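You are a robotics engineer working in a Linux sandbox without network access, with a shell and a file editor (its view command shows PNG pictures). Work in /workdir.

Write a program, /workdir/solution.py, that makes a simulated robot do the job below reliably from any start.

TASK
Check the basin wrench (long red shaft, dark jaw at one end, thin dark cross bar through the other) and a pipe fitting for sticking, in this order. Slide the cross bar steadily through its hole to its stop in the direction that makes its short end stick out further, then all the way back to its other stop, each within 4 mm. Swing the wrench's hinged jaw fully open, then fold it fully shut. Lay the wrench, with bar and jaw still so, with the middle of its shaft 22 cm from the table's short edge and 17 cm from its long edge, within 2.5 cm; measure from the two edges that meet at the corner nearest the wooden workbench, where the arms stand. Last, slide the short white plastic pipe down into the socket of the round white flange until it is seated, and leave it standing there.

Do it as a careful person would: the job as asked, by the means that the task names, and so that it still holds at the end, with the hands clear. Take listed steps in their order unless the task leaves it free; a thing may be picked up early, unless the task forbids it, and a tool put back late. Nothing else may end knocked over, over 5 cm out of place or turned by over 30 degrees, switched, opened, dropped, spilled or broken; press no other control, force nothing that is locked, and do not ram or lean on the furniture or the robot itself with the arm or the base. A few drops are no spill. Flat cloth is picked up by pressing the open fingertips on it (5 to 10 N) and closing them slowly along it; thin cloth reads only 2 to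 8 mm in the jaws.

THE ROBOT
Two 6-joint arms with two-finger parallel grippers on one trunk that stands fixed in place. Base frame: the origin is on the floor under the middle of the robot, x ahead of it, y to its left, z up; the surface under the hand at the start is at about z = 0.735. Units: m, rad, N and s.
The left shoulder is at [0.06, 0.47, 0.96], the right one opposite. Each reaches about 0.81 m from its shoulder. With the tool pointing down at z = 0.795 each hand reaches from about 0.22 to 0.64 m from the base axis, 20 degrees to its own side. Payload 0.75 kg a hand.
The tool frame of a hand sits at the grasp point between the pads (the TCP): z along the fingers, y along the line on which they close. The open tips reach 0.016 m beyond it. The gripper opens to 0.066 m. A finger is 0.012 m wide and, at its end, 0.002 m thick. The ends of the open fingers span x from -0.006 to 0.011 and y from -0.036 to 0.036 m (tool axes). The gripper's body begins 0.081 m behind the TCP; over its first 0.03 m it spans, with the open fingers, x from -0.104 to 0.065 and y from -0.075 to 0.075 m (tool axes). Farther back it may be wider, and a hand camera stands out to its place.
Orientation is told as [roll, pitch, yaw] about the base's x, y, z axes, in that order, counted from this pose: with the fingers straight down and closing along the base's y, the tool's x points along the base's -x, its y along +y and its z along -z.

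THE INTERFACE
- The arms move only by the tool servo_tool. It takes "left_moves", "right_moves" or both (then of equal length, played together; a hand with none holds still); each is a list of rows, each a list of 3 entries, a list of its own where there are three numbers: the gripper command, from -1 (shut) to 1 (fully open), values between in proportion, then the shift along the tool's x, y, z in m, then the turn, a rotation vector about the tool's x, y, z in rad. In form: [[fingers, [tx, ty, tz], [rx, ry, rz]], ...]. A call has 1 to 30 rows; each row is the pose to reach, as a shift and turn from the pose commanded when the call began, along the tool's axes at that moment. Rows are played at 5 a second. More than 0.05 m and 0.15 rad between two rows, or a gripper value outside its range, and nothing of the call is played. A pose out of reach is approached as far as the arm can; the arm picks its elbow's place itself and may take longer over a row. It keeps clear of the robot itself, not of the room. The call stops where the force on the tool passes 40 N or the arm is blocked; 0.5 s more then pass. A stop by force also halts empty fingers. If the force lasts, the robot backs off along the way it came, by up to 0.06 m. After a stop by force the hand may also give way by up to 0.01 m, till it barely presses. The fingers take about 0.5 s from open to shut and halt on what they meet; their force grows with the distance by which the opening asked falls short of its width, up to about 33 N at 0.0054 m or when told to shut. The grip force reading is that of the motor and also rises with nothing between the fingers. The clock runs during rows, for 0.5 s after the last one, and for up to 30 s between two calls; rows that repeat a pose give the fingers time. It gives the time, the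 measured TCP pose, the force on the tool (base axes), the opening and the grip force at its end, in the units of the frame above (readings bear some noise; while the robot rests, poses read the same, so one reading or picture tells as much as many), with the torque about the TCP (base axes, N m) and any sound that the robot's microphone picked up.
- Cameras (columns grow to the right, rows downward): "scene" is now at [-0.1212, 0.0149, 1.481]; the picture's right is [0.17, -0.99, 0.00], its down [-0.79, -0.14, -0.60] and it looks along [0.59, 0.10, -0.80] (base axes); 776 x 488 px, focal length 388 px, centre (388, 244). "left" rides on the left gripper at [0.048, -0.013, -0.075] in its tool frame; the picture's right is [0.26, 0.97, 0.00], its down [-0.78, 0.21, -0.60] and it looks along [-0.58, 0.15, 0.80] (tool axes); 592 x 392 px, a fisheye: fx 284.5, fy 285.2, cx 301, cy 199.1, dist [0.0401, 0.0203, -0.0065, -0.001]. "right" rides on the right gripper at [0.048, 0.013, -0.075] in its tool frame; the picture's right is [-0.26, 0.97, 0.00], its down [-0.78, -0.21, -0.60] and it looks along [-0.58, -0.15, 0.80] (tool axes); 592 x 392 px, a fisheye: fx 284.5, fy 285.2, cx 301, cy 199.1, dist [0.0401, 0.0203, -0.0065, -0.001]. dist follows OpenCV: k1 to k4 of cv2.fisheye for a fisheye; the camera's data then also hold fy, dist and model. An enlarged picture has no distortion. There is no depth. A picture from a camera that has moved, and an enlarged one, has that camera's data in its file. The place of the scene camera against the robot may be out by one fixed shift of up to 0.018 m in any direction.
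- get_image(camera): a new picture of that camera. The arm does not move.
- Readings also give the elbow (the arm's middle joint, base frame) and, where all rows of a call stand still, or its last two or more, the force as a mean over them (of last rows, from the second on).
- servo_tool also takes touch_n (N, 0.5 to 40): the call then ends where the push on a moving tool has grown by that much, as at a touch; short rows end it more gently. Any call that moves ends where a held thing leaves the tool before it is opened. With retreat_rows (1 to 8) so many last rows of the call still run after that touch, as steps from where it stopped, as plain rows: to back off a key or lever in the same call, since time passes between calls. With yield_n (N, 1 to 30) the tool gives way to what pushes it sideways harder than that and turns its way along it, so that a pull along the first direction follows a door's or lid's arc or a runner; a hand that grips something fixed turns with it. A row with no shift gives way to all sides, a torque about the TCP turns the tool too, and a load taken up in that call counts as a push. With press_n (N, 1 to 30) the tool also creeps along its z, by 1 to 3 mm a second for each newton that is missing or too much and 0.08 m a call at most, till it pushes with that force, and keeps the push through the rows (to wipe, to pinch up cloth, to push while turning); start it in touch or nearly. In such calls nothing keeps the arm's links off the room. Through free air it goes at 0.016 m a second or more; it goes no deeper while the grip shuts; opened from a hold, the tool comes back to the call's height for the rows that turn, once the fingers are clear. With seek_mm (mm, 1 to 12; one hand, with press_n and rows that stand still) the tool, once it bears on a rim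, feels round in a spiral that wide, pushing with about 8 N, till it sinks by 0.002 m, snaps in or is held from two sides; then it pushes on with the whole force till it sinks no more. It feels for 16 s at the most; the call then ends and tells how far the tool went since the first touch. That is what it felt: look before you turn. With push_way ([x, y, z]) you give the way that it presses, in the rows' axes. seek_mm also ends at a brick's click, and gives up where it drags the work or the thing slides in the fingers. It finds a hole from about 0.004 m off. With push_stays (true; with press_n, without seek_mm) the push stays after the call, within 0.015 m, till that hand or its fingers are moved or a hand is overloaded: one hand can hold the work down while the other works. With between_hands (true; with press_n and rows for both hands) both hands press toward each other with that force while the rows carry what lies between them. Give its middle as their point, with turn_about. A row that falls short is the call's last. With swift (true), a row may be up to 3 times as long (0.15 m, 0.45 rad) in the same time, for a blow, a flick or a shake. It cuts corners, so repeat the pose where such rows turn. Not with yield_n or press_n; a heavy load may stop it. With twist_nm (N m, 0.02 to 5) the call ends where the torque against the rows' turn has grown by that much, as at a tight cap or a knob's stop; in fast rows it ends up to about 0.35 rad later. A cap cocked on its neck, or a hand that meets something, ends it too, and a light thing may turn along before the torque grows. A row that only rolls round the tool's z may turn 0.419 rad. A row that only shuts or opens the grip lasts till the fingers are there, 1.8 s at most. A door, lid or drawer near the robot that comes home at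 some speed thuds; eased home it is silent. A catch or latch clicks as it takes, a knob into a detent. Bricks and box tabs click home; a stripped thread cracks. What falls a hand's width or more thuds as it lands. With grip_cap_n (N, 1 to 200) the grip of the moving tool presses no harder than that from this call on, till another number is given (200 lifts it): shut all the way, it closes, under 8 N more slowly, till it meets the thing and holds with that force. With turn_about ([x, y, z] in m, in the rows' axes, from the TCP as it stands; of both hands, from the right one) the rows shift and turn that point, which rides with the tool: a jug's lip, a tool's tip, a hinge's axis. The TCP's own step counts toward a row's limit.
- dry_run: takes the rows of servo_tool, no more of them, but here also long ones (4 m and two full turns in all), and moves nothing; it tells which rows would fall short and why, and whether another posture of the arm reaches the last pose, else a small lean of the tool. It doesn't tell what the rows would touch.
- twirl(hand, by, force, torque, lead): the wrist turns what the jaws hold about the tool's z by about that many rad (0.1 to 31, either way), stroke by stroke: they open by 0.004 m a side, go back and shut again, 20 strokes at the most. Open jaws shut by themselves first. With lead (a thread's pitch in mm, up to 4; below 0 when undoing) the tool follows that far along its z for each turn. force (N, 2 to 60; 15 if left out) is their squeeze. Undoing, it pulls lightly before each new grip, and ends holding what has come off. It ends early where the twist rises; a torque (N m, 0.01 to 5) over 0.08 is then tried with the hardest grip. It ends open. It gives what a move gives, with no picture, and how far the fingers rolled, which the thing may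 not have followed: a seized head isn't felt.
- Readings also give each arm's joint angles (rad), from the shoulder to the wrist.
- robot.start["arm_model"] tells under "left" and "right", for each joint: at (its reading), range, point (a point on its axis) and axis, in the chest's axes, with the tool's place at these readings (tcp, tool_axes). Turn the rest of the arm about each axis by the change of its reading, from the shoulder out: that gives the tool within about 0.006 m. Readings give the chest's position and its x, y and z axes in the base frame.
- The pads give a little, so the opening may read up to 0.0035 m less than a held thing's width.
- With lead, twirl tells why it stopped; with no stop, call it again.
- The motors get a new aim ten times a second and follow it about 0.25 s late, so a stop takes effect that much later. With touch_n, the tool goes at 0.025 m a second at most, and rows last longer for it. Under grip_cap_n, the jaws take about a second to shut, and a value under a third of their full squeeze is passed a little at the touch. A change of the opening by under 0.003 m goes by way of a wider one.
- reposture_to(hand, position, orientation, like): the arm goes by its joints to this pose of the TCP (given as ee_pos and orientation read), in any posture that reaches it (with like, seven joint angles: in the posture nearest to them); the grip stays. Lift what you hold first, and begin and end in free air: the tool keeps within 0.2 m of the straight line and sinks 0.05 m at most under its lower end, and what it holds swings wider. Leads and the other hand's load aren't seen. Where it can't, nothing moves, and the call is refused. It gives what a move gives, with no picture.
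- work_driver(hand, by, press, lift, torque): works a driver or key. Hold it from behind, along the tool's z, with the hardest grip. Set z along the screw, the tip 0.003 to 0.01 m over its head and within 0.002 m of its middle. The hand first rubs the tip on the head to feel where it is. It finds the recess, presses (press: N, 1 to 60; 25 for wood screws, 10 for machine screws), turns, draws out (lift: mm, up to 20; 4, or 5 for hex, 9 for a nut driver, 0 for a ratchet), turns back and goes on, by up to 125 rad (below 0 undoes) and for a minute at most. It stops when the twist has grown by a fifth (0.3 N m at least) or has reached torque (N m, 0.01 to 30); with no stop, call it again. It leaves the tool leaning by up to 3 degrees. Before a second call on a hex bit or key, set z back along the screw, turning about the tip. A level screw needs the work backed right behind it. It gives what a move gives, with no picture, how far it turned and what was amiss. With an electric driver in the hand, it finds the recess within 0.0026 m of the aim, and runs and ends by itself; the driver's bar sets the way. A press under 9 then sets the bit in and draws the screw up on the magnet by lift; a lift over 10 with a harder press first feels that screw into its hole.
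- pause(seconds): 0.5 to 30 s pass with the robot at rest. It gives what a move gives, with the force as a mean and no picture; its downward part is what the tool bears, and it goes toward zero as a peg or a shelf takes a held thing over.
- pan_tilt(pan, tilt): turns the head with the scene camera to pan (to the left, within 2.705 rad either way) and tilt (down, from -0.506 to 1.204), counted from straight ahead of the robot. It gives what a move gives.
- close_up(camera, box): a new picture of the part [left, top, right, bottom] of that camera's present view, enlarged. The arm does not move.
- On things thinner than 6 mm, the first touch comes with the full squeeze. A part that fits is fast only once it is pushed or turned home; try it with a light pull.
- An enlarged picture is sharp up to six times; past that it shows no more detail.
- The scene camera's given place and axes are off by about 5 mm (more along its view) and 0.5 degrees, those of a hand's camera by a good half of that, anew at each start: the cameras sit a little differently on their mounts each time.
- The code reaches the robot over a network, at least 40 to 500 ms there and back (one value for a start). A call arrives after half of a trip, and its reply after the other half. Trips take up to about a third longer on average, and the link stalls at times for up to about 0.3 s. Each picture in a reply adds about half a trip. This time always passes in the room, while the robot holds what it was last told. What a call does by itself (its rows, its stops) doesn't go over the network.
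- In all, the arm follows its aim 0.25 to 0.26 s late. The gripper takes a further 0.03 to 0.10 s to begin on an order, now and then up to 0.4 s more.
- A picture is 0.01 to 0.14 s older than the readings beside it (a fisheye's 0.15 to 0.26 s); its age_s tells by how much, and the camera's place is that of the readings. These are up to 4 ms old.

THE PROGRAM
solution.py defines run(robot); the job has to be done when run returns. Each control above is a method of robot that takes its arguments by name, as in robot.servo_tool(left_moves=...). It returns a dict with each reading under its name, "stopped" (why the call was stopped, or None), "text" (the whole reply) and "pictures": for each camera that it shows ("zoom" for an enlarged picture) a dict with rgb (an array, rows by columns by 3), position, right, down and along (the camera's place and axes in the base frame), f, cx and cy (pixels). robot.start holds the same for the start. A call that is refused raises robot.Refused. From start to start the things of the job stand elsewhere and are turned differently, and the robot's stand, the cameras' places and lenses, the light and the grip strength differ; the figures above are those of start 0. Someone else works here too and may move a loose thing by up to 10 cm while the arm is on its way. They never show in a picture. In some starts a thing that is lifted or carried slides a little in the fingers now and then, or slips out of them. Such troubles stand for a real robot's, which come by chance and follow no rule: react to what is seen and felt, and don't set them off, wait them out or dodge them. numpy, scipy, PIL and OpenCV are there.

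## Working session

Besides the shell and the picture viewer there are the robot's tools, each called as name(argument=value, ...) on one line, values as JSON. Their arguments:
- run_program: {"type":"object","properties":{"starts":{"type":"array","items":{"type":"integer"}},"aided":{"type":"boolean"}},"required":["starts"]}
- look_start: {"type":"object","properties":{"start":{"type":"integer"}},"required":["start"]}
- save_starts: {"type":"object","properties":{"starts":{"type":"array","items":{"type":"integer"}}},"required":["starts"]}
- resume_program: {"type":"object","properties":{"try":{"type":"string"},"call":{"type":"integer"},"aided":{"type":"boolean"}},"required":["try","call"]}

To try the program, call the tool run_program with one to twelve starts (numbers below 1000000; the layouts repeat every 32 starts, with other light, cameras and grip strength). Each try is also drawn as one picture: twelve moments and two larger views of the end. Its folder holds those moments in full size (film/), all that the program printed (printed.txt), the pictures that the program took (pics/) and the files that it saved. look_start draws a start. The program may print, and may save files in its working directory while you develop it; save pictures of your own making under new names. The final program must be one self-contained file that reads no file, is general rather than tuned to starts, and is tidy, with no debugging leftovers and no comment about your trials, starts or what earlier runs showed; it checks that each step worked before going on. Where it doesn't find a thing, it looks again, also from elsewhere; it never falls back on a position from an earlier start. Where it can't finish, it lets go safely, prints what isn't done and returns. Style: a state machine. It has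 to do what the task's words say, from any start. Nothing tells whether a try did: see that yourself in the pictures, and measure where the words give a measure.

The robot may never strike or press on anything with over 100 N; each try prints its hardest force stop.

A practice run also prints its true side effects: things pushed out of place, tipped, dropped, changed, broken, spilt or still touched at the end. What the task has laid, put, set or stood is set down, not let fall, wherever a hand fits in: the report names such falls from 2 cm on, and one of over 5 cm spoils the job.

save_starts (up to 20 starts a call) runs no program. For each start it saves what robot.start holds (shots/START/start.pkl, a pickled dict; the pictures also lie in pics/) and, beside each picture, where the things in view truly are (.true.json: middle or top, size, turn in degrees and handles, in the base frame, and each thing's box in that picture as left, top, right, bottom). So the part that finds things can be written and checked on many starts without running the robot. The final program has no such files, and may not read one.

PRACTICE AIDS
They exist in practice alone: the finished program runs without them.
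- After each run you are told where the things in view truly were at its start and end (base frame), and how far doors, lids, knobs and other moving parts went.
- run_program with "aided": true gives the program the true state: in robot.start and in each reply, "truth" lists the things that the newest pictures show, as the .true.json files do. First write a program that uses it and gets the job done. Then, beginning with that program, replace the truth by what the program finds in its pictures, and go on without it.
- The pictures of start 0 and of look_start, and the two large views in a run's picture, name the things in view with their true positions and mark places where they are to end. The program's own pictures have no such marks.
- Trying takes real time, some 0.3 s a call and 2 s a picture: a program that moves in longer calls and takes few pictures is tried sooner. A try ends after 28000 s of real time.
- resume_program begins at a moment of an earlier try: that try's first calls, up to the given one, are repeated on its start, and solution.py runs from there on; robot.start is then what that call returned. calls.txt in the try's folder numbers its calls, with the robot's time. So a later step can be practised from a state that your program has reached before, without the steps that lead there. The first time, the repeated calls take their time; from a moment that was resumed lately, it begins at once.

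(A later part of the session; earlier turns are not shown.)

```bash
cd /workdir; cat src/c_arm.py
```

```text
# ---------------------------------------------------------------- the arms

JOINTS = [0, 1, 3, 4, 5, 6]
OPEN = 0.066
TIP = 0.016
FINGERTIPS = np.array([[0.004, -OPEN / 2, TIP], [0.004, OPEN / 2, TIP]])
WEDGE = np.array([(0.0086, 0, TIP), (-0.0012, 0, TIP), (0.0086, 0.0014, TIP), (0.0133, 0.002, -0.008),
                  (0.0133, 0.0124, -0.008), (-0.0093, 0.002, -0.008), (-0.0093, 0.0124, -0.008)])
KNUCKLE = np.array([(x, y, -0.04) for x in (-0.019, 0.019) for y in (0.004, 0.03)])
FINGERS = [[((WEDGE + Y * OPEN / 2) * [1, side, 1], DARK, 0.0005) for side in (-1, 1)]]
HAND_BODY = np.array([(x, y, z) for x in (-0.104, -0.02, 0.065) for y in (-0.075, 0, 0.075) for z in (-0.081, -0.125)]
                     + [(x, y, -0.23) for x in (-0.05, 0.05) for y in (-0.05, 0.05)])
STAND_FRONT, STAND_TOP = 0.17, 0.835
TALL_CLUTTER = 0.07
SHOULDER_STRENGTH, COMPLIANCE = 17.2, 0.003
TRUST = np.array([0.6, 0.6, 0.6, 0.3, 0.3, 0.3])


class Chain:
    """The kinematics of one arm."""

    def __init__(self, model, chest):
        self.at = np.array(model['at'])[JOINTS]
        self.range = np.array(model['range'])[JOINTS]
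        self.points = apply(chest, np.array(model['point'])[JOINTS])
        self.axes = unit(np.array(model['axis'])[JOINTS]) @ chest[:3, :3].T
        self.tool = chest @ frame(nearest_rotation(np.array(model['tool_axes']).T), model['tcp'])
        T, J, points = self.forward(np.zeros(6))
        self.home = T, points, J[3:].T

    def forward(self, q):
        """The tool's pose, the Jacobian and the joints' places."""
        T = np.eye(4)
        points, axes = np.empty((2, 6, 3))
        for j, (a, p, d) in enumerate(zip(self.axes, self.points, q - self.at)):
            points[j], axes[j] = T[:3, :3] @ p + T[:3, 3], T[:3, :3] @ a
            R = turn(a * d)
            T = T @ frame(R, p - R @ p)
        T = T @ self.tool
        return T, np.vstack([np.cross(axes, T[:3, 3] - points).T, axes.T]), points

    def pose(self, q):
        return self.forward(q)[0]

    def posture(self, T):
        """The joint angles that reach T with the elbow up and the wrist bent forward, or None."""
        home, points, axes = self.home
        shoulder, out = points[1], np.cross(axes[1], Z)
        upper, fore = points[2] - shoulder, points[4] - points[2]
        wrist = apply(T @ inv(home), points[4]) - shoulder
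        a, b, c = norm(upper), norm(fore), norm(wrist)
        if not abs(a - b) < c < a + b:
            return None
        lean = np.arctan2(norm(wrist[:2]), wrist[2])
        q1 = np.arctan2(np.cross(out, wrist) @ axes[0], out @ wrist)
        q2 = lean - np.arccos((a * a + c * c - b * b) / (2 * a * c)) - np.arctan2(upper @ out, upper[2])
        q3 = lean + np.arccos((b * b + c * c - a * a) / (2 * b * c)) - np.arctan2(fore @ out, fore[2]) - q2
        basis = np.array([axes[3], axes[4], np.cross(axes[3], axes[4])])
        M = basis @ (turn(axes[0] * q1) @ turn(axes[1] * (q2 + q3))).T @ T[:3, :3] @ home[:3, :3].T @ basis.T
        q4, q5 = np.arctan2(M[1, 0], -M[2, 0]), np.arctan2(np.hypot(M[1, 0], M[2, 0]), M[0, 0])
        q6 = np.arctan2(M[0, 1], M[0, 2]) * np.sign(axes[3] @ axes[5])
        return np.array([q1, q2, q3, q4, q5, q6])

    def margin(self, q):
        return np.minimum(q - self.range[:, 0], self.range[:, 1] - q).min()


class Arm:
    """One arm. Poses are true ones: the joints' zero errors are taken out, and their friction is aimed past."""

    def __init__(self, robot, side):
        self.robot, self.side = robot, side
        start = robot.start
        chest = frame(nearest_rotation(np.array(start['chest axes']).T), start['chest position'])
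        self.chain = Chain(start['arm_model'][side], chest)
        self.shoulder = self.chain.points[1]
        self.base, self.zero = np.eye(4), np.zeros(6)
        self.fingers, self.weight, self.strength = 1.0, 0.0, SHOULDER_STRENGTH
        self.read(start)
        self.mount = self.told_mount = inv(self.chain.pose(self.q)) @ View(start['pictures'][side]).told
        self.blind = None
        self.aim = self.q + self.lags(self.q).mean(0)

    def read(self, reply):
        side = self.side
        R = Rotation.from_euler('xyz', reply[side + '_orientation']).as_matrix() @ DOWN
        self.q = self.joints_at(frame(R, reply[side + '_ee_pos']), np.array(reply[side + '_joint angles'])[JOINTS])
        self.width = reply[side + '_grip_width']
        self.bearing = reply[side + '_force'][2]
        self.stopped = reply.get('stopped')

    def joints_at(self, T, near):
        A, J, _ = self.chain.forward(near)
        weight = np.array([5.0, 5, 5, 1, 1, 1])
        J = J * weight[:, None]
        return near + np.linalg.solve(J.T @ J + 0.003 * np.eye(6), J.T @ (gap(A, T) * weight))

    @property
    def pose(self):
        return self.base @ self.chain.pose(self.q + self.zero)

    def azimuth(self, point):
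        return np.arctan2(point[1] - self.shoulder[1], point[0] - self.shoulder[0])

    def lags(self, q):
        """How far the aim must lie from each joint to move it down, and to move it up its range."""
        T, J, points = self.chain.forward(q)
        reach = 0.5 * (norm((points[4] - points[1])[:2]) + norm((T[:3, 3] - points[1])[:2]))
        return np.array([[-0.003, -0.010 - 0.06 * reach, -0.0115, -0.0015, -0.003, -0.0015],
                         [0.003, 0.002, 0.001, 0.0015, 0.003, 0.0015]]) + np.outer([0.008, COMPLIANCE], J[2] * self.weight)

    def give(self, force):
        """How far the tool must be sent beyond what it touches to press down with this force."""
        return force * COMPLIANCE * (self.chain.forward(self.q)[1][2] ** 2).sum()

    def play(self, aims, fingers=None):
        """Sends joint aims as rows."""
        fingers = self.fingers if fingers is None else float(fingers)
        for k in range(0, len(aims), 30):
            back = inv(self.chain.pose(self.aim))
            steps = [back @ self.chain.pose(a) for a in aims[k:k + 30]]
            rows = [[fingers, D[:3, 3].tolist(), rotvec(D[:3, :3]).tolist()] for D in steps]
            self.read(self.robot.servo_tool(**{self.side + '_moves': rows}))
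            self.fingers, self.aim = fingers, aims[k + len(rows) - 1]
            if self.stopped:
                self.aim = self.q.copy()
                raise Trouble('the %s arm was stopped: %s' % (self.side, self.stopped))

    def run_joints(self, path, free=True):
        """Runs through true joint angles. In free air, where the arm ends tells where its aim lies."""
        aim, aims = self.aim, []
        held, way = self.q.copy(), np.zeros(6)
        for q in np.array(path) - self.zero:
            low, high = self.lags(q)
            moves = np.abs(q - held) > 0.001
            way = np.where(moves, np.sign(q - held), way)
            held = np.where(moves, q, held)
            target = np.where(moves, q + np.where(way > 0, high, low), aim)
            g = gap(self.chain.pose(aim), self.chain.pose(target))
            n = int(max(1, np.ceil(norm(g[:3]) / 0.045), np.ceil(norm(g[3:]) / 0.135)))
            aims += list(np.linspace(aim, target, n + 1)[1:])
            aim = target
        before = self.q, self.aim  # dev
        self.play(aims + [aim])
        keep('move', [], side=self.side, q0=before[0], aim0=before[1], aims=np.array(aims), path=np.array(path) - self.zero, q=self.q, way=way, free=free, width=self.width)  # dev
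        if free:
            low, high = self.lags(self.q)
            self.aim = self.aim + (way != 0) * TRUST * (self.q + np.where(way > 0, high, low) - self.aim)

    def relax(self):
        """Stops pushing on or holding up whatever the hand is at."""
        self.weight = 0.0
        self.play(list(np.linspace(self.aim, self.q + self.lags(self.q).mean(0), 3)[1:]))

    def room(self, T):
        """How far the hand's body keeps from the robot's stand and the arm's own foot."""
        points = apply(T, HAND_BODY)
        stand = np.maximum(points[:, 0] - STAND_FRONT, points[:, 2] - STAND_TOP)
        return min(stand.min(), norm((points - self.shoulder)[:, :2]).min() - 0.14)

    def strain(self, q):
        """Grows as a posture nears a joint's end, a straight elbow or wrist, or the stand; infinite where it is no good."""
        slack = np.array([(self.chain.margin(q - self.zero) - 0.03) / 0.25, (q[2] - 0.8) / 0.55,
                          (q[4] - 0.2) / 0.35, (self.room(self.chain.pose(q)) - 0.003) / 0.02])
        return np.inf if slack.min() < 0 else (np.maximum(0, 1 - slack) ** 2).sum()

    def joint_path(self, poses, start=None):
        """True joint angles for poses in a row, or None if the arm cannot run through them. A joint may fall a little short at its end."""
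        path, back, last = [], inv(self.base), start
        for T in poses:
            q = self.chain.posture(back @ T)
            if q is None:
                return None
            near = self.zero if last is None else last
            q = near + wrap(q - near)
            if self.chain.margin(q - self.zero) < -0.06 or (last is not None and np.abs(q - last).max() > 2.0):
                return None
            last = np.clip(q - self.zero, *(self.chain.range + [0.01, -0.01]).T) + self.zero
            path.append(last)
        return path

    def cost(self, poses):
        """How awkward it is to run through these poses; infinite if it cannot be done."""
        path = self.joint_path(poses)
        return np.inf if path is None else max(map(self.strain, path))

    def moment(self, q, weight):
        """The torque that the arm and its load put on the shoulder."""
        T, _, points = self.chain.forward(q)
        return norm((np.array([points[2], points[4], T[:3, 3]]) - points[1])[:, :2]) @ [12, 18, 4.5 + weight]

    def can_carry(self, poses, weight):
        """Whether the shoulder is strong enough to rise wherever these poses ask it to."""
        path = self.joint_path(poses)
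        return path is not None and all(b[1] >= a[1] or self.moment(a, weight) < self.strength for a, b in zip(path, path[1:]))

    def travel(self, T, height, load=np.zeros((0, 3))):
        """Goes to T by turning the joints evenly. On the way the shoulder lifts the fingers and their load
        (points in the tool's frame) to a height above the table, and the hand's body over the tall things too."""
        def clearance(q):
            pose = self.chain.pose(q)
            lowest = [apply(pose, points)[:, 2].min() - TABLE for points in (np.vstack([FINGERTIPS, load]), HAND_BODY)]
            return np.r_[lowest, self.room(pose)]

        goal = self.joint_path([T])
        if goal is None:
            raise Trouble('a pose is out of the %s arm\'s reach' % self.side)
        start, end = self.q + self.zero, goal[0]
        distance = max(norm(gap(self.pose, T)[:3]) / 0.033, norm(end - start) / 0.13)
        n = int(distance * (1.5 if len(load) else 1)) + 3
        ease = (1 - np.cos(np.linspace(0, np.pi, n + 1)[1:])) / 4 + np.linspace(0, 0.5, n + 1)[1:]
        path = start + np.outer(ease, end - start)
        first, last = clearance(start), clearance(end)
        for i, q in enumerate(path[:-1], 1):
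            least = np.min([[height, max(height, TALL_CLUTTER + 0.005), 0.035], first + 0.025 * i, last + 0.025 * (n - i)], 0)
            while (clearance(q) < least).any() and q[1] > -0.8:
                q[1] -= 0.005
        self.run_joints(path)

    def follow(self, poses, free=True):
        path = self.joint_path(poses, self.q + self.zero)
        if path is None:
            raise Trouble('a pose is out of the %s arm\'s reach' % self.side)
        self.run_joints(path, free)

    def go(self, T, step=0.015, free=True):
        self.follow(between(self.pose, T, step, step * 4 + 0.02), free)

    def grip(self, opening):
        """Sets the fingers; 0 shuts them hard."""
        self.play([self.aim] * 4, np.clip(2 * opening / OPEN - 1, -1, 1))

    def look(self, box=(60, 0, 540, 330)):
        view = View(self.robot.close_up(camera=self.side, box=list(box))['pictures']['zoom'])
        view.joints = self.joints_at(view.told @ inv(self.told_mount), self.q)
        self.place(view)
        view.blind = self.blind if self.fingers > 0.9 else self.finger_mask(view)
        return view

    def place(self, view):
        view.pose = self.base @ self.chain.pose(view.joints + self.zero) @ self.mount

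    def finger_mask(self, view):
        mask = np.zeros(view.rgb.shape[:2], np.uint8)
        for side in (-1, 1):
            corners = apply(view.pose @ inv(self.mount), (np.vstack([WEDGE, KNUCKLE]) + Y * self.width / 2) * [1, side, 1])
            cv2.fillConvexPoly(mask, cv2.convexHull(view.project(corners).astype(np.int32)), 1)
        dark = view.rgb.mean(2) < 0.35 * view.white.mean()
        return cv2.dilate(cv2.dilate(mask, np.ones((13, 13))) * dark, np.ones((7, 7))) > 0

    def viewpoint(self, target, distance, yaw=0.0, pitch=0.0, roll=0.0):
        """A good pose to look at a target from, near the one asked for, or None. The yaw counts from straight out."""
        options = []
        for lean, short in itertools.product((0, -0.15, 0.15, -0.3, -0.45), (0, 0.05, 0.1)):
            out = turn(Z * self.azimuth(target))
            R = out @ turn(Y * lean) @ turn(Z * yaw) @ turn(Y * pitch) @ turn(X * roll) @ DOWN
            sight = self.mount[:3, 3] + self.mount[:3, :3] @ unit([0, -0.35, 1]) * distance
            T = frame(R, target - out @ X * short - R @ sight)
            if apply(T, np.vstack([FINGERTIPS, HAND_BODY]))[:, 2].min() > TABLE + 0.085:
                options.append((self.cost([T]) + 0.5 * abs(lean) + 3 * short, T))
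        cost, T = min(options, key=first_of, default=(np.inf, None))
        return T if np.isfinite(cost) else None

    def calibrate(self, views):
        """Finds the joints' zero errors and the camera's seat from points that the views share. Tells whether it could."""
        grey = np.array([cv2.cvtColor(v.rgb, cv2.COLOR_RGB2GRAY) for v in views])
        dark = cv2.morphologyEx((grey.max(0) < 75).astype(np.uint8), cv2.MORPH_OPEN, np.ones((3, 3)))
        patches = cv2.connectedComponents(cv2.dilate(dark, np.ones((13, 13))))[1]
        self.blind = np.isin(patches, patches[-1]) & (patches > 0)
        sift, equalise = cv2.SIFT_create(1500, contrastThreshold=0.008), cv2.createCLAHE(3, (6, 6))
        found = [sift.detectAndCompute(equalise.apply(g), (~self.blind).astype(np.uint8)) for g in grey]
        pairs = []
        for i, j in itertools.combinations(range(len(views)), 2):
            a, b = shared_points(found[i], found[j], views[i])
            pairs += [(i, j, *u, *v) for u, v in zip(views[i].local_ray(a), views[j].local_ray(b))]
        if len(pairs) < 200:
            return False
        pairs = np.array(pairs)
        first, second = pairs[:, :2].T.astype(int)
        tips = self.seen_fingertips(views)
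        spread = np.array([0.001, 0.003, 0.01, 0.1, 0.1, 0.2, 0.004, 0.004, 0.004, 0.005, 0.005, 0.005])

        def misses(x):
            mount = nudged(self.told_mount, x[6:])
            T = np.array([self.chain.pose(v.joints + x[:6]) @ mount for v in views])
            a = np.einsum('nij,nj->ni', T[first, :3, :3], pairs[:, 2:5])
            b = np.einsum('nij,nj->ni', T[second, :3, :3], pairs[:, 5:8])
            stride = T[second, :3, 3] - T[first, :3, 3]
            na, nb = np.cross(stride, a), np.cross(stride, b)
            pixels = (na * b).sum(1) / np.hypot(norm(na), norm(nb)) * views[0].f
            pixels = np.sign(pixels) * softness * np.sqrt(np.log1p((pixels / softness) ** 2))
            seat = [] if tips is None else (apply(mount, tips) - FINGERTIPS).ravel() / 0.0003
            return np.r_[pixels, seat, 2 * x / spread]

        x = np.zeros(12)
        for softness in (20, 4, 1):
            fit = least_squares(misses, x, x_scale=spread)
            x = fit.x
        log('calibrated', self.side, len(views), len(pairs), tips is not None, np.degrees(x[:6]).round(2), (x[6:9] * 1000).round(1), np.degrees(x[9:]).round(2), np.median(np.abs(fit.fun)).round(2))  # dev
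        if tips is None or np.median(np.abs(fit.fun)) > 0.5:
            return False
        self.base, self.zero, self.mount = np.eye(4), x[:6], nudged(self.told_mount, x[6:])
        for view in views:
            view.blind = self.blind
            self.place(view)
        return True

    def seen_fingertips(self, views):
        """The open fingertips in the camera's frame, from each pixel's brightest moment; None if they are unclear."""
        view = copy.copy(views[0])
        view.rgb = np.max([v.rgb for v in views], 0)
        view.pose, view.features = self.told_mount, None
        view.blind = np.min([norm(view.pixels() - uv) for uv in view.project(FINGERTIPS)], 0) > view.f / 6

        def poses(x):
            return [frame(turn(Z * x[3]), x[:3])]

        fit = Fit([view], FINGERS, poses, np.zeros(4), [0.005, 0.005, 0.005, 0.007], (0.012, 0.006, 0.003, 0.001))
        return view.local(apply(poses(fit.x)[0], FINGERTIPS)) if fit.support() > 0.7 else None


def shared_points(first, second, view):
    """The pixels of two pictures that show the same points."""
    none = np.zeros((2, 0, 2))
    if min(len(first[0]), len(second[0])) < 15:
        return none
    good = [a for a, b in cv2.BFMatcher().knnMatch(first[1], second[1], k=2) if a.distance < 0.75 * b.distance]
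    if len(good) < 15:
        return none
    a = np.array([first[0][m.queryIdx].pt for m in good])
    b = np.array([second[0][m.trainIdx].pt for m in good])
    K = np.array([[view.f, 0, view.centre[0]], [0, view.f, view.centre[1]], [0, 0, 1]])
    ok = cv2.findEssentialMat(a, b, K, cv2.RANSAC, 0.999, 0.8)[1]
    if ok is None or ok.sum() < 12:
        return none
    keep = np.flatnonzero(ok)[::max(1, int(ok.sum()) // 80)]
    return a[keep], b[keep]
```

```bash
cd /workdir; cat src/d_things.py
```

```text
# ---------------------------------------------------------------- the things

class Chart:
    """A view as seen from above, to try a thing at all places of a square at once."""

    def __init__(self, view, thing, middle, radius):
        self.view, self.thing, self.middle = view, thing, np.array(middle[:2])
        self.n, self.pad = int(radius / thing.cell), int(thing.size / thing.cell) + 4
        self.layers, self.answers = {}, {}

    def layer(self, level):
        if level not in self.layers:
            rgb, shown = self.view.from_above(self.middle, self.n + self.pad, self.thing.cell, TABLE + 0.008 * level + 0.001)
            features = edge_features(rgb)
            slopes = [cv2.Sobel(features, cv2.CV_32F, dx, 1 - dx) / 8 for dx in (1, 0)]
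            self.layers[level] = shown, *slopes, self.thing.paint(cv2.blur(rgb, (3, 3)), self.view.white)
        return self.layers[level]

    def answer(self, level, kind, way):
        """Where there is an edge of this kind that faces this way; with no kind, where the colour suits."""
        if (level, kind, way) not in self.answers:
            shown, gx, gy, value = self.layer(level)
            if kind is not None:
                gx, gy = gx[..., kind], gy[..., kind]
                slope = gx ** 2 + gy ** 2 + 1e-6
                facing = -(gx * np.cos(way * np.pi / 12) + gy * np.sin(way * np.pi / 12)) / np.sqrt(slope)
                value = (facing if kind == PALE else np.maximum(facing, 0)) ** 10 * slope / (1 + slope)
            self.answers[level, kind, way] = np.dstack([value * shown, shown]).astype(np.float32)
        return self.answers[level, kind, way]

    def tally(self, points, kinds=None, angles=0.0):
        """The mean answer at these points, for each shift of them; it fades where too few of them are in view."""
        size = 2 * self.n + 1
        cells = np.clip(np.round((points[:, :2] - self.middle) / self.thing.cell).astype(int) + self.pad, 0, 2 * self.pad)
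        levels = np.round((points[:, 2] - TABLE) / 0.008).astype(int)
        ways = np.round(angles * 12 / np.pi).astype(int) % 24
        total = np.zeros((size, size, 2), np.float32)
        for r, c, *key in np.broadcast(cells[:, 1], cells[:, 0], levels, kinds, ways):
            total += self.answer(*key)[r:r + size, c:c + size]
        return total[..., 0] / np.maximum(total[..., 1], max(0.55 * total[self.n, self.n, 1], 0.2 * len(points)))


class Thing:
    """A thing that lies flat; x holds its x, y, z and yaw, and whatever else of it can move."""

    cell = 0.002
    reaches = (0.006, 0.003, 0.002, 0.001)
    period = 2 * np.pi
    weight = 0.0

    def __init__(self):
        self.x = np.array(self.rest, float)
        self.placed = False
        self.misses = []

    def poses(self, x):
        return [flat_frame(*x[:4])] * len(self.bodies)

    @property
    def pose(self):
        return flat_frame(*self.x[:4])

    def paint(self, rgb, white):
        """How well colours suit the thing, from 0 to 1."""
        L = np.log(rgb + 6.0) - np.log(white + 6.0)
        return np.clip((L.mean(-1) + 1.5) / 0.5, 0, 1) * np.clip((0.55 - np.ptp(L, axis=-1)) / 0.2, 0, 1)

    def likeness(self, chart, poses):
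        """How much each place of a chart looks like the thing, from 0 to 1."""
        view = chart.view
        samples = outline(view, self.bodies, poses)
        samples = samples[::1 + len(samples) // 130]
        points = placed(samples, poses)
        along = view.hit(view.project(placed(samples, poses, 0.001)), points[:, 2]) - points
        edges = chart.tally(points, samples[:, 7].astype(int), np.arctan2(along[:, 0], -along[:, 1]))
        return edges * chart.tally(apply(poses[0], self.core)) ** 2

    def search(self, view, middle, radius, swing=np.pi, count=4, allowed=None):
        """Rough places within a square where a picture looks like the thing, the best first, each with its likeness."""
        chart = Chart(view, self, middle, radius)
        step = 1.6 * self.cell / self.size
        n = int(min(swing, self.period / 2) / step + 0.5)
        yaws = self.x[3] + np.arange(-n, n + 1) * step
        s = np.arange(-chart.n, chart.n + 1) * self.cell
        places = np.dstack(np.meshgrid(middle[0] + s, middle[1] + s))
        best, turns = np.zeros((2, len(s), len(s)))
        for yaw in yaws:
            score = self.likeness(chart, self.poses(np.r_[middle[:2], self.x[2], yaw, self.x[4:]]))
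            turns[score > best] = yaw
            best = np.maximum(best, score)
        if allowed is not None:
            best *= allowed(places, turns)
        found = []
        for _ in range(count):
            r, c = np.unravel_index(best.argmax(), best.shape)
            found.append((best[r, c], np.r_[places[r, c], self.x[2], turns[r, c], self.x[4:]]))
            cv2.circle(best, (int(c), int(r)), 2 if radius < 0.05 else 6, 0, -1)
        return found

    def fit(self, views, guess, reaches=None):
        return Fit(views, self.bodies, self.poses, guess, self.spread, reaches or self.reaches)

    def merit(self, view, fit):
        return fit.support()

    def sightings(self, views, *square, **options):
        """Fits to the views from the places that a search of the first one gives, the best first, each with its score."""
        found = [(likeness, self.fit(views, x)) for likeness, x in self.search(views[0], *square, **options) if likeness > 0.02]
        return sorted(((likeness * self.merit(views[0], fit), fit) for likeness, fit in found), key=first_of, reverse=True)

    def adopt(self, views, fit):
        self.x = fit.x

    def track(self, views):
        """Looks for the thing near its last place. Tells whether it is there."""
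        keep('track', views, name=self.name, x=self.x, radius=0.025)  # dev
        found = self.sightings(views, self.x, 0.025, 0.25) + self.sightings(views, self.x, 0.005, 0.03, count=1)
        fits = [(self.merit(views[0], fit), fit) for score, fit in found if score > self.least_score / 2]
        merit, fit = max(fits, key=first_of, default=(0, None))
        log('   track', self.name, [(round(float(score), 2), round(float(fit.support()), 2), ((fit.x - self.x)[:4] * 1000).round().tolist()) for score, fit in sorted(found, key=lambda f: -f[1].support())[:1]])  # dev
        if merit > self.least_support:
            self.adopt(views, fit)
        return merit > self.least_support

    def in_depth(self, views, radius):
        """Its place, with the height, as views from several sides have it; None if they don't show it."""
        fits = []
        for height in (0, -0.005, 0.005):
            trial = copy.copy(self)
            trial.x = np.r_[self.x[:2], self.x[2] + height, self.x[3:]]
            fits += [Fit(views, self.bodies, self.poses, fit.x, np.r_[self.spread[:2], 0.005, self.spread[3:]], self.reaches)
                     for _, fit in trial.sightings(views, trial.x, radius, 0.12, count=2)[:1]]
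        best = max(fits, key=Fit.support, default=None)
        log('   depth', [(round(float(f.support()), 2), round((f.x[2] - self.x[2]) * 1000, 1)) for f in fits])  # dev
        return best.x if best and best.support() > self.least_support else None

    def refuted(self, x):
        """Whether a hand's camera has twice failed to see it there."""
        return sum(norm(x[:2] - miss[:2]) < 0.02 for miss in self.misses) > 1

    def discs(self, x=None, top=True):
        """The room that it takes, as rows of x, y, the height of its top or bottom, and a radius."""
        poses = self.poses(self.x if x is None else x)
        return np.vstack([np.c_[apply(T, d[:, :3])[:, :2], TABLE + d[:, 2] * top, d[:, 3]] for T, d in zip(poses, self.room)])


def spots(a, b, height, radius, n=1):
    return np.c_[np.linspace(a, b, n), np.full(n, height), np.full(n, radius)]


SLIDE, ANGLE = 4, 5
SHAFT_RADIUS = 0.0088
BAR_TRAVEL = 0.030
BAR_LINE = np.array([[-0.1210, -0.0218], [-0.1231, -0.0064], [-0.1238, 0.0166], [-0.1248, 0.0346],
                     [-0.1277, 0.0546], [-0.1341, 0.0766], [-0.1432, 0.1002]])
CAP_LENGTH = 0.0047
JAW_TRAVEL = np.radians(60)
JAW_PIVOT = np.array([0.1408, 0.0039, 0.001])


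def wrench_bodies():
    line = np.c_[BAR_LINE, np.full(len(BAR_LINE), -0.001)]
    shaft = [(rod([-0.14, 0, -0.001], [0.126, 0, 0.001], SHAFT_RADIUS), RED, 0.003),
             (prism([(0.125, -0.0082), (0.1396, -0.0082), (0.1396, 0.0082), (0.125, 0.0082)], -0.01, 0.012), DARK, 0.0015)]
    bar = [(rod(a, b, 0.0043, 16), DARK, 0.002) for a, b in zip(line, line[1:])]
    bar.append((rod(line[0], line[0] + CAP_LENGTH * unit(line[0] - line[1]), 0.0063, 24), DARK, 0.001))
    back = [(0.0008, 0.0122), (0.0109, 0.0082), (0.0121, -0.0307), (0.0026, -0.0399), (0.0002, -0.029)]
    hook = [(0.0026, -0.0399), (-0.0131, -0.0352), (-0.0142, -0.0196), (0.0002, -0.018)]
    jaw = [(prism(part, -0.0087, 0.0087), DARK, 0.0015) for part in (back, hook)]
    return [shaft, bar, jaw]


class Wrench(Thing):
    """Origin in the shaft's middle, x toward the jaw, y toward the bar's long end; the bar slides and the jaw turns."""

    name = 'basin wrench'
    size = 0.19
    cell = 0.003
    weight = 5.0
    rest = (0, 0, TABLE + 0.009, 0, 0.01, 0)
    spread = (0.01, 0.01, 0, 0.04, 0.01, 0.1)
    bodies = wrench_bodies()
    core = np.linspace([-0.13, 0, 0], [0.12, 0, 0], 26)
    room = [spots((-0.133, 0), (0.135, 0), 0.02, 0.01, 24),
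            np.vstack([spots(a, b, 0.014, 0.006, 3)[:2] for a, b in zip(BAR_LINE, BAR_LINE[1:])] + [spots(BAR_LINE[-1], 0, 0.014, 0.006)]),
            spots((0.002, 0.002), (-0.001, -0.026), 0.02, 0.014, 3)]
    least_score, least_support = 0.26, 0.4
    seen = None

    def refined(self, views, fit):
        """The best fit with the bar and the jaw tried all along their ways. The shadow under the bar's cap passes for the cap,
        so a fit one cap further out wins if it is nearly as good."""
        for body, j, travel, low in ((1, SLIDE, BAR_TRAVEL, -0.25), (2, ANGLE, JAW_TRAVEL, -0.12)):
            if fit.support(body) > 0:
                starts = [np.where(np.arange(6) == j, value, fit.x) for value in np.linspace(0, travel, 5)]
                fit = max([fit] + [self.fit(views, x) for x in starts], key=lambda f: f.support() * (low < f.x[j] / travel < 1.12))
        further = self.fit(views, fit.x + CAP_LENGTH * (np.arange(6) == SLIDE), (0.0015, 0.001))
        return further if further.support() > fit.support() - 0.045 or fit.x[SLIDE] < -CAP_LENGTH / 2 else fit

    def adopt(self, views, fit):
        """A part that is not seen well stays as it was."""
        fit = self.refined(views, fit)
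        cap = apply(self.poses(fit.x)[1], [*BAR_LINE[0], 0])
        self.seen = {SLIDE: fit.support(1) > 0.5 and fit.doubt[SLIDE] < 0.001 and any(view.shows(cap) for view in views),
                     ANGLE: fit.support(2) > 0.5 and fit.doubt[ANGLE] < 0.02}
        log('   parts', [round(float(fit.support(b)), 2) for b in range(3)], (fit.doubt * 1000).round(1), 'slide', round(fit.x[4] * 1000, 1), 'jaw', round(np.degrees(fit.x[5]), 1))  # dev
        self.x = np.where([self.seen.get(j, True) for j in range(6)], fit.x, self.x)

    def poses(self, x):
        T = flat_frame(*x[:4])
        return [T, T @ frame(p=-Y * x[4]), T @ frame(turn(Z * x[5]), JAW_PIVOT)]

    def paint(self, rgb, white):
        L = np.log(rgb + 6.0) - np.log(white + 6.0)
        return np.clip((L[..., 0] - L[..., 1] - 0.15) / 0.25, 0, 1)


PIPE_LENGTH, PIPE_RADIUS = 0.110, 0.01065
PIPE_RIMS = (PIPE_RADIUS, PALE), (0.0079, DARK)


class Pipe(Thing):
    """Origin in its middle, x along it."""

    name = 'white pipe'
    size = 0.09
    period = np.pi
    rest = (0, 0, TABLE + PIPE_RADIUS, 0)
    spread = (0.01, 0.01, 0, 0.08)
    bodies = [[(rod(-X * PIPE_LENGTH / 2, X * PIPE_LENGTH / 2, PIPE_RADIUS), PALE, 0.002)]
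              + [(ring(way * PIPE_LENGTH / 2, X, radius), kind, 0.0015, way) for way in (X, -X) for radius, kind in PIPE_RIMS]]
    core = np.array([(x, y, 0) for x in np.linspace(-0.04, 0.04, 7) for y in (-0.007, 0, 0.007)])
    room = [spots((-0.046, 0), (0.046, 0), 2 * PIPE_RADIUS, 0.012, 9)]
    least_score, least_support = 0.15, 0.55
    halo = np.array([(x, y, 0) for x in np.linspace(-0.05, 0.05, 6) for y in (-0.03, -0.02, 0.02, 0.03)])
    beyond = np.array([(x, y, 0) for x in (0.068, 0.075, 0.082) for y in (-0.012, -0.006, 0, 0.006, 0.012)])

    def likeness(self, chart, poses):
        """Its shading runs along it, and stops at its ends."""
        grain, *ends = (chart.tally(apply(poses[0], points), PALE, yaw_of(poses[0]) + np.pi / 2)
                        for points in (self.core, self.beyond, -self.beyond))
        return super().likeness(chart, poses) * chart.tally(apply(poses[0], self.halo)) * grain * (1 - 0.8 * ends[0]) * (1 - 0.8 * ends[1])

    def fit(self, views, guess):
        """The best fit from here and from half a width to each side, for its shadow may pass for a part of it."""
        def best(guess, shifts):
            starts = [np.r_[apply(flat_frame(*guess), shift), guess[3]] for shift in shifts]
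            return max((Thing.fit(self, views, x) for x in starts), key=lambda fit: self.merit(views[0], fit))

        return best(best(guess, np.outer([0, -0.011, 0.011], Y)).x, np.outer([0, -0.011, 0.011], X))

    def merit(self, view, fit):
        """Its shading runs smoothly round it; a shadow or another thing within the outline makes a step."""
        T, s = flat_frame(*fit.x), np.linspace(-0.8, 0.8, 17)
        across = unit(np.cross(T[:3, 0], view.eye - T[:3, 3])) * PIPE_RADIUS
        points = apply(T, np.outer(np.linspace(-0.045, 0.045, 13), X))[:, None] + np.outer(s, across)
        uv, whole = view.project(points).astype(np.float32), view.shows(points).all(1)
        if whole.sum() < 3:
            return 0.0
        light = cv2.remap(view.features[..., BRIGHT], uv[..., 0], uv[..., 1], cv2.INTER_LINEAR)[whole]
        roughness = np.median(np.polyfit(s, light.T, 3, full=True)[1]) / len(s)
        return fit.support() / (1 + (roughness / 1.8) ** 2)


PLATE_RADIUS, PLATE_TOP = 0.045, 0.006
BOSS_RADIUS, BOSS_TOP, BORE_RADIUS = 0.0164, 0.032, 0.0116


class Flange(Thing):
    """Origin under its middle."""

    name = 'flange'
    size = 0.05
    period = 0.0
    rest = (0, 0, TABLE, 0)
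    spread = (0.01, 0.01, 0, 0)
    bodies = [[(ring(Z * PLATE_TOP, Z, PLATE_RADIUS, 48), PALE, 0.003, Z)],
              [(rod(Z * PLATE_TOP, Z * BOSS_TOP, BOSS_RADIUS), PALE, 0.002),
               (ring(Z * BOSS_TOP, Z, BOSS_RADIUS), PALE, 0.002, Z),
               (ring(Z * BOSS_TOP, Z, BORE_RADIUS), PALE, 0.001, Z)]]
    core = ring(Z * PLATE_TOP, Z, 0.036, 16)
    room = [spots((0, 0), 0, PLATE_TOP, PLATE_RADIUS), spots((0, 0), 0, BOSS_TOP, BOSS_RADIUS)]
    least_score, least_support = 0.3, 0.55


STANDING = Flange.bodies + [[(rod(Z * BOSS_TOP, Z * (PLATE_TOP + PIPE_LENGTH), PIPE_RADIUS), PALE, 0.004)]
                            + [(ring(Z * (PLATE_TOP + PIPE_LENGTH), Z, radius), kind, 0.001, Z) for radius, kind in PIPE_RIMS]]
STANDING_SPREAD = (0.01, 0.01, 0.005, 0.015, 0.015)


def standing_poses(x):
    """The flange at x[:2], and the pipe in it, x[2] above its seat and leaning by x[3:]."""
    T = flat_frame(x[0], x[1], TABLE, 0)
    return [T, T, T @ frame(turn([x[3], x[4], 0]), Z * x[2])]


TABLE_HALF = np.array([0.61, 0.30])
TABLE_CORNERS = np.array([[1, 1], [-1, 1], [-1, -1], [1, -1]])


class Table(Thing):
    """Origin in the middle of its top, x along its long edges."""

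    name = 'table'
    size = 0.7
    cell = 0.014
    period = np.pi
    reaches = (0.04, 0.02, 0.01, 0.005)
    rest = (0, 0, TABLE, 0)
    spread = (0.03, 0.03, 0, 0.05)
    bodies = [[(np.vstack([ring([*(c * (TABLE_HALF - 0.055)), z], Z, r) for c in TABLE_CORNERS
                           for z, r in ((0, 0.045), (-0.003, 0.052), (-0.01, 0.055))]), BRIGHT, 0.008)]]
    core = np.array([(x, y, 0) for x in np.linspace(-0.56, 0.56, 9) for y in np.linspace(-0.26, 0.26, 5)])

    def paint(self, rgb, white):
        """Anything but the brownish floor may be the table or lie on it."""
        L = np.log(rgb + 6.0) - np.log(white + 6.0)
        return 1 - np.clip((L[..., 0] - L[..., 2] - 0.15) / 0.1, 0, 1) * (L.mean(-1) > -1.2)

    def inside(self, points):
        """How far points lie within its edges."""
        local = (np.asarray(points)[..., :2] - self.x[:2]) @ self.pose[:2, :2]
        return (TABLE_HALF - np.abs(local)).min(-1)
```

```bash
cd /workdir; cat src/a_geo.py src/b_fit.py src/z_dev.py; cat tools/build.sh tools/brief.sh tools/sum.sh
```

```text
import collections
import copy
import itertools
import time  # dev

import cv2
import numpy as np
from scipy.optimize import least_squares
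from scipy.spatial.transform import Rotation

X, Y, Z = np.eye(3)
DOWN = np.diag([-1.0, 1.0, -1.0])
TABLE = 0.735


class Trouble(Exception):
    """A step did not go as it should."""


# ---------------------------------------------------------------- geometry

def first_of(row):
    return row[0]


def norm(v):
    return np.linalg.norm(v, axis=-1)


def unit(v):
    v = np.asarray(v, float)
    return v / (norm(v)[..., None] + 1e-12)


def turn(rotvec):
    return cv2.Rodrigues(np.array(rotvec, float))[0]


def rotvec(R):
    return Rotation.from_matrix(R).as_rotvec()


def nearest_rotation(M):
    u, _, vt = np.linalg.svd(M)
    return u @ vt


def frame(R=np.eye(3), p=(0, 0, 0)):
    T = np.eye(4)
    T[:3, :3], T[:3, 3] = R, p
    return T


def flat_frame(x, y, z, yaw):
    return frame(turn(Z * yaw), (x, y, z))


def yaw_of(T):
    return np.arctan2(T[1, 0], T[0, 0])


def wrap(angle):
    return (angle + np.pi) % (2 * np.pi) - np.pi


def apply(T, points):
    return np.asarray(points, float) @ T[:3, :3].T + T[:3, 3]


def inv(T):
    return frame(T[:3, :3].T, -T[:3, :3].T @ T[:3, 3])


def shifted(T, d):
    return frame(T[:3, :3], T[:3, 3] + d)


def nudged(T, x):
    """T shifted by x[:3] and turned about its own origin by x[3:], both in the outer axes."""
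    return frame(turn(x[3:6]) @ T[:3, :3], T[:3, 3] + x[:3])


def swung(T, point, rotation):
    """T turned about a point."""
    R = turn(rotation)
    return frame(R, point - R @ point) @ T


def gap(A, B):
    """The shift and turn that nudge A to B."""
    return np.r_[B[:3, 3] - A[:3, 3], rotvec(B[:3, :3] @ A[:3, :3].T)]


def between(A, B, step=0.01, angle=0.05):
    """Poses on the straight way from A to B, without A."""
    g = gap(A, B)
    n = int(max(1, np.ceil(norm(g[:3]) / step), np.ceil(norm(g[3:]) / angle)))
    return [nudged(A, g * i / n) for i in range(1, n + 1)]


def ring(centre, axis, radius, n=32):
    a = unit(axis)
    u = unit(np.cross(a, Z if abs(a[2]) < 0.9 else X))
    t = np.linspace(0, 2 * np.pi, n, endpoint=False)[:, None]
    return np.asarray(centre, float) + radius * (np.cos(t) * u + np.sin(t) * np.cross(a, u))


def rod(a, b, radius, n=32):
    d = np.subtract(b, a)
    return np.vstack([ring(a, d, radius, n), ring(b, d, radius, n)])


def prism(outline, z0, z1):
    return np.array([(x, y, z) for x, y in outline for z in (z0, z1)], float)


def whiteness(rgb):
    """The colour of the lit table: that of a picture's bright parts."""
    colours = rgb[::4, ::4].reshape(-1, 3)
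    return np.median(colours[colours.min(1) >= np.percentile(colours.min(1), 92)], 0)


class View:
    """An enlarged (undistorted) picture with its camera."""

    def __init__(self, data):
        self.rgb = data['rgb']
        self.white = whiteness(self.rgb)
        self.f = float(data['f'])
        self.centre = np.array([data['cx'], data['cy']], float)
        axes = np.array([data['right'], data['down'], data['along']], float).T
        self.told = frame(nearest_rotation(axes), data['position'])
        self.pose = self.told
        self.joints = None
        self.blind = None
        self.features = None

    @property
    def eye(self):
        return self.pose[:3, 3]

    def local(self, points):
        return (np.asarray(points, float) - self.eye) @ self.pose[:3, :3]

    def project(self, points):
        q = self.local(points)
        return q[..., :2] / np.maximum(q[..., 2:], 0.01) * self.f + self.centre

    def local_ray(self, uv):
        m = (np.asarray(uv, float) - self.centre) / self.f
        return unit(np.concatenate([m, np.ones(m.shape[:-1] + (1,))], -1))

    def hit(self, uv, z):
        d = self.local_ray(uv) @ self.pose[:3, :3].T
        return self.eye + d * ((z - self.eye[2]) / d[..., 2])[..., None]

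    def shows(self, points):
        uv, size = self.project(points), np.array(self.rgb.shape[1::-1])
        ok = (self.local(points)[..., 2] > 0.03) & ((uv > 3) & (uv < size - 4)).all(-1)
        if self.blind is not None:
            i = np.clip(np.round(uv), 0, size - 1).astype(int)
            ok &= ~self.blind[i[..., 1], i[..., 0]]
        return ok

    def glare(self, uv):
        """Whether the picture is burnt out at these pixels."""
        c, r = np.round(uv).astype(int).T
        return np.mean([self.rgb[r + i, c + j].min(-1) for i in (-2, 0, 2) for j in (-2, 0, 2)], 0) > 250

    def pixels(self):
        return np.dstack(np.meshgrid(*map(np.arange, self.rgb.shape[1::-1])))

    def from_above(self, middle, n, cell, z):
        """The picture laid on the plane z, n cells each way from the middle (rows run along y), and which cells it shows."""
        s = np.arange(-n, n + 1) * cell
        x, y = np.meshgrid(middle[0] + s, middle[1] + s)
        points = np.dstack([x, y, np.full(x.shape, z)])
        uv = np.clip(self.project(points), -9999, 9999).astype(np.float32)
        smooth = cv2.GaussianBlur(self.rgb, (0, 0), max(0.3, 0.3 * cell * self.f / norm(points[n, n] - self.eye)))
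        return cv2.remap(smooth, uv[..., 0], uv[..., 1], cv2.INTER_LINEAR, borderMode=cv2.BORDER_REPLICATE), self.shows(points)


# ---------------------------------------------------------------- fitting models to pictures

RED, DARK, PALE, BRIGHT = range(4)


def edge_features(rgb, keenness=1.0):
    """Redness, darkness, faint and plain brightness, each in units of a clear edge's slope."""
    L = np.log(cv2.GaussianBlur(rgb.astype(np.float32), (0, 0), 1.0) + 6)
    light = L.mean(2)
    return np.dstack([(L[..., 0] - L[..., 1]) / 0.06, -light / 0.025, keenness * light / 0.006, light / 0.05])


def depth_in(hull, points):
    """How far 2D points lie inside a convex polygon (negative outside)."""
    e = unit(np.roll(hull, -1, 0) - hull)
    d = points[:, None] - hull
    return (e[:, 0] * d[..., 1] - e[:, 1] * d[..., 0]).min(1)


def along_polygon(corners, step):
    sides = np.roll(corners, -1, 0) - corners
    ends = np.r_[0, np.cumsum(norm(sides))]
    s = np.arange(step / 2, ends[-1], step)
    i = np.searchsorted(ends, s, 'right') - 1
    tangents = unit(sides[i])
    return corners[i] + tangents * (s - ends[i])[:, None], tangents


def outline(view, bodies, poses):
    """Edge points as rows of body, point, tangent (in the body's frame) and kind.

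    A body is a list of convex parts: corners, kind, spacing of edge points and, for a mere rim, the way it faces.
    Solid parts hide each other; a rim is hidden by later bodies alone."""
    hulls = []
    for b, (parts, T) in enumerate(zip(bodies, poses)):
        for corners, kind, step, *facing in parts:
            world = apply(T, corners)
            if facing and unit(view.eye - world[0]) @ T[:3, :3] @ facing[0] < 0.15:
                continue
            uv = view.project(world)
            i = cv2.convexHull(uv.astype(np.float32), returnPoints=False).ravel()
            if len(i) > 2:
                hulls.append((b, corners[i], uv[i], kind, step, not facing))
    rows = [np.zeros((0, 8))]
    for n, (b, corners, _, kind, step, solid) in enumerate(hulls):
        points, tangents = along_polygon(corners, step)
        uv = view.project(apply(poses[b], points))
        ok = np.ones(len(uv), bool)
        for m, other in enumerate(hulls):
            if m != n and other[5] and (solid or other[0] > b):
                ok &= depth_in(other[2], uv) < -0.05
        rows.append(np.c_[np.full(len(uv), b), points, tangents, np.full(len(uv), kind)][ok])
    return np.vstack(rows)


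def placed(samples, poses, ahead=0.0):
    world = np.empty((len(samples), 3))
    for b, T in enumerate(poses):
        mine = samples[:, 0] == b
        world[mine] = apply(T, samples[mine, 1:4] + ahead * samples[mine, 4:7])
    return world


def find_edges(view, samples, poses, reach):
    """For each edge point: pixel, normal, pixels per metre, and the offsets and strengths of nearby edges."""
    world = placed(samples, poses)
    uv = view.project(world)
    tangent = view.project(placed(samples, poses, 0.001)) - uv
    normal = unit(np.c_[tangent[:, 1], -tangent[:, 0]])
    scale = view.f / view.local(world)[:, 2]
    span = int(np.clip(reach * np.median(scale), 4, 90))
    steps = np.arange(-span - 5, span + 6)
    kind = samples[:, 7].astype(int)
    if view.features is None:
        view.features = edge_features(view.rgb)
    profile = 0
    for k in np.linspace(-1, 1, 7):
        mid = uv + tangent * k * np.where(kind == RED, 4.0, 0.8)[:, None]
        q = (mid[:, None] + steps[:, None] * normal[:, None]).astype(np.float32)
        strip = cv2.remap(view.features, q[..., 0], q[..., 1], cv2.INTER_LINEAR, borderMode=cv2.BORDER_REPLICATE)
        profile = profile + strip[np.arange(len(uv)), :, kind] / 7
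    slope = (profile[:, :-2] - profile[:, 2:]) / 2
    sharp = slope - cv2.filter2D(slope, -1, np.array([[0.5, 0, 0, 0, 0, 0, 0, 0, 0.5]]), borderType=cv2.BORDER_REPLICATE)
    slope = np.where((kind == PALE)[:, None], np.clip(sharp * np.sign(slope), 0, 2 * np.abs(slope)), slope)[:, 3:-3]
    a, b, c = slope[:, :-2], slope[:, 1:-1], slope[:, 2:]
    peak = (b > a) & (b >= c) & (b > 0.3)
    strength = np.where(peak, b * b / (1 + b * b), 0)
    offset = steps[5:-5] + np.where(peak, 0.5 * (a - c) / np.minimum(a - 2 * b + c, -1e-6), 0)
    best = np.argsort(-strength, 1)[:, :6]
    return uv, normal, scale, np.take_along_axis(offset, best, 1), np.take_along_axis(strength, best, 1)


class Fit:
    """Moves a model till its outline lies on the pictures' edges.

    poses_of(x) gives the bodies' poses; spread tells how far each part of x may be from the guess."""

    def __init__(self, views, bodies, poses_of, guess, spread, reaches=(0.008, 0.004, 0.002)):
        guess, spread = np.array(guess, float), np.array(spread, float)
        free = np.flatnonzero(spread > 0)
        prior = np.diag(spread[free] ** -2.0)
        self.x, self.doubt = guess.copy(), spread.copy()
        self.samples, self.hit, self.glare = np.zeros((0, 8)), np.zeros(0), np.zeros(0)
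        for reach in reaches:
            poses = poses_of(self.x)
            moved = [poses_of(self.x + 1e-5 * (np.arange(len(guess)) == j)) for j in free]
            rows = []
            marks = []  # dev
            for v, view in enumerate(views):
                samples = outline(view, bodies, poses)
                samples = samples[view.shows(placed(samples, poses))]
                if len(samples):
                    uv, normal, scale, offset, strength = find_edges(view, samples, poses, reach)
                    J = np.stack([((view.project(placed(samples, m)) - uv) * normal).sum(1) / 1e-5 for m in moved], 1)
                    rows.append((J, offset, strength, scale, samples, view.glare(uv)))
                    marks.append(np.c_[np.full(len(uv), v), uv, normal])  # dev
            if not rows:
                return
            J, offset, strength, scale, self.samples, self.glare = (np.concatenate(c) for c in zip(*rows))
            self.marks = np.concatenate(marks)  # dev
            dx = np.zeros(len(free))
            for s in np.geomspace(reach / 2, max(reach / 10, 0.0002), 14):
                sigma = np.maximum(s * scale, 0.8)
                w = strength * np.exp(-0.5 * ((offset - (J @ dx)[:, None]) / sigma[:, None]) ** 2)
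                w *= (0.3 / sigma ** 2 / (w.sum(1) + 0.15))[:, None]
                A = prior + J.T @ (J * w.sum(1)[:, None])
                dx = np.linalg.solve(A, J.T @ (w * offset).sum(1) + prior @ (guess - self.x)[free])
            self.x[free] += dx
            self.doubt[free] = np.sqrt(np.diag(np.linalg.inv(A)))
            near = np.abs(offset - (J @ dx)[:, None]) < np.maximum(0.0007 * scale, 1.5)[:, None]
            self.hit = (strength * near).max(1)

    def support(self, body=None, least=12):
        """The share of a body's outline that lies on edges; 0 if too little of it is in view. What is lost in glare counts for little."""
        mine = np.ones(len(self.hit), bool) if body is None else self.samples[:, 0] == body
        count = (1 - 0.75 * self.glare * (1 - self.hit))[mine].sum()
        return self.hit[mine].sum() / max(count, least) if mine.sum() >= least / 2 else 0.0


import pickle
np.set_printoptions(suppress=True, linewidth=200)
import builtins
def log(*a):
    if OUT: builtins.print(*a, file=OUT[0], flush=True)
    else: builtins.print(*a)
def print(*a, **kw):
    builtins.print(*a, **kw)
    if OUT: log(*a)
OUT = []
def truth(reply, name):
    for t in reply.get('truth', []):
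        if t['name'] == name: return t
class Spy:
    def __init__(s, robot): s.r = robot; s.start = robot.start; s.Refused = robot.Refused; s.n = 0; s.last = robot.start; s.f = open('trace.txt', 'w'); OUT[:] = [open('out.txt', 'w')]
    def __getattr__(s, name):
        def call(**kw):
            r = getattr(s.r, name)(**kw); s.n += 1; s.last = r; report(s)
            side = 'left' if 'left_moves' in kw or kw.get('hand') == 'left' else 'right'
            opts = {k: (np.degrees(v).round().astype(int).tolist() if k == 'like' else v) for k, v in kw.items() if not k.endswith('_moves') and k not in ('position', 'orientation')}
            extra = [l for l in r['text'].split('\n') if not l.startswith(('t:', 'left_', 'right_', 'chest', 'head', 'left joints', 'right joints'))]
            s.f.write(f"{s.n} {name} {opts} t={r.get('t')} " + (f"{side} p={r[side+'_ee_pos']} o={r[side+'_orientation']} F={r[side+'_force']} T={r[side+'_ft_torque']} w={r[side+'_grip_width']} g={r[side+'_grasp_force']} " if 'left_ee_pos' in r else '') + ' | '.join(extra)[:400] + '\n'); s.f.flush()
            return r
        return call
def state(reply):
    w, b, j = (truth(reply, n) for n in ('basin wrench', 'wrench cross bar', 'wrench jaw'))
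    return f"W {w and (w['centre'], w['yaw'], w['tilt'])} bar {b and b['now']} jaw {j and j['now']}"

SEEN = {}
KEPT = []
def report(robot):
    for t in robot.last.get('truth', []): SEEN[t['name']] = t
    if not SEEN: return ''
    now = {t['name'] for t in robot.last.get('truth', [])}
    def g(n, f): return (f(SEEN[n]) + ('' if n in now else '?')) if n in SEEN else '-'
    pose = lambda t: '%d,%d,%d y%d t%d' % (*[round(c * 1000) for c in t['centre']], t['yaw'], t['tilt'])
    return ' | '.join(['W ' + g('basin wrench', pose), g('wrench cross bar', lambda t: str(t['now'])), g('wrench jaw', lambda t: str(t['now'])),
                       'P ' + g('white pipe stub', pose), 'F ' + g('socket flange', pose)])
def meta(view):
    d = {k: v for k, v in view.__dict__.items() if k not in ('rgb', 'features', 'blind')}
    d['blind'] = None if view.blind is None else np.packbits(view.blind)
    d['sum'] = int(view.rgb.astype(np.int64).sum())
    return d
def keep(kind, views, **kw):
    KEPT.append({'kind': kind, 'views': [meta(v) for v in views], 'truth': copy.deepcopy(SEEN), **copy.deepcopy(kw)})
def save_kept():
    pickle.dump(KEPT, open('log.pkl', 'wb'))
import os
class Pk(pickle.Pickler):
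    def persistent_id(s, o):
        if isinstance(o, Spy): return 'robot'
        if isinstance(o, type) and globals().get(o.__name__) is o and o.__module__ == Job.__module__: return 'c:' + o.__name__
class Unpk(pickle.Unpickler):
    def persistent_load(s, p): return s.robot if p == 'robot' else globals()[p[2:]]
def checkpoint(job, name, **kw):
    if 'truth' not in job.robot.start or name in ('set_up', 'calibrate', 'recover'): return
    job.bench.whole.features = None
    with open('ck_%03d_%s.pkl' % (job.robot.n, name), 'wb') as f:
        Pk(f).dump({'job': job, 'name': name, 'n': job.robot.n, 'start': job.robot.start, 'seen': SEEN, **kw})
def restore(robot, path):
    u = Unpk(open(path, 'rb')); u.robot = robot; D = u.load()
    robot.n, robot.start = D['n'], D['start']; SEEN.update(D['seen'])
    return D
#!/bin/bash
# usage: build.sh [extra.py]   |   build.sh final   |   build.sh resume runs/NNN/ck_x.pkl
cd /workdir
if [ "$1" = final ]; then cat src/[a-y]_*.py | grep -v '# dev$' | sed 's/  # final$//' > solution.py
elif [ "$1" = resume ]; then cat src/[a-z]_*.py | grep -v '# final$' > solution.py
cat >> solution.py <<EOT
def run(robot):
    D = restore(Spy(robot), '/workdir/$2')
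    D['job'].run_from(getattr(D['job'], D['name']))
EOT
else cat src/[a-z]_*.py $1 | grep -v '# final$' > solution.py; fi
python3 -m py_compile solution.py
#!/bin/bash
for d in "$@"; do for r in /workdir/runs/$d*; do echo -n "$(basename $r): "; grep -E "^(==|Trouble|plan|room|berth|Not|The job|Traceback|.*Error)" $r/out.txt | awk '/^==/{sub("slide_bar_","",$2); printf "%s ",$2;next} /^plan/{for(i=2;i<=NF;i++) if($i=="left"||$i=="right"){printf "(%s %s%s) ",substr($2,1,1),$(i-1),substr($i,1,1)};next} /^(berth|room)/{printf "[%s %s] ",$1,$2;next} {printf "<%s> ",substr($0,1,110)}' | sed 's/set_up calibrate survey//'; echo; done; done
#!/bin/bash
for d in "$@"; do for r in /workdir/runs/$d*; do echo "#### $(basename $r)"; f=$r/out.txt; [ -f $f ] || f=$r/printed.txt; grep -E "^(==|Trouble|plan|room|berth|Not|The job|Traceback|.*Error)" $f | grep -v -E "^== (set_up|calibrate|recover)" | cut -c1-${W:-130}; done; done
```

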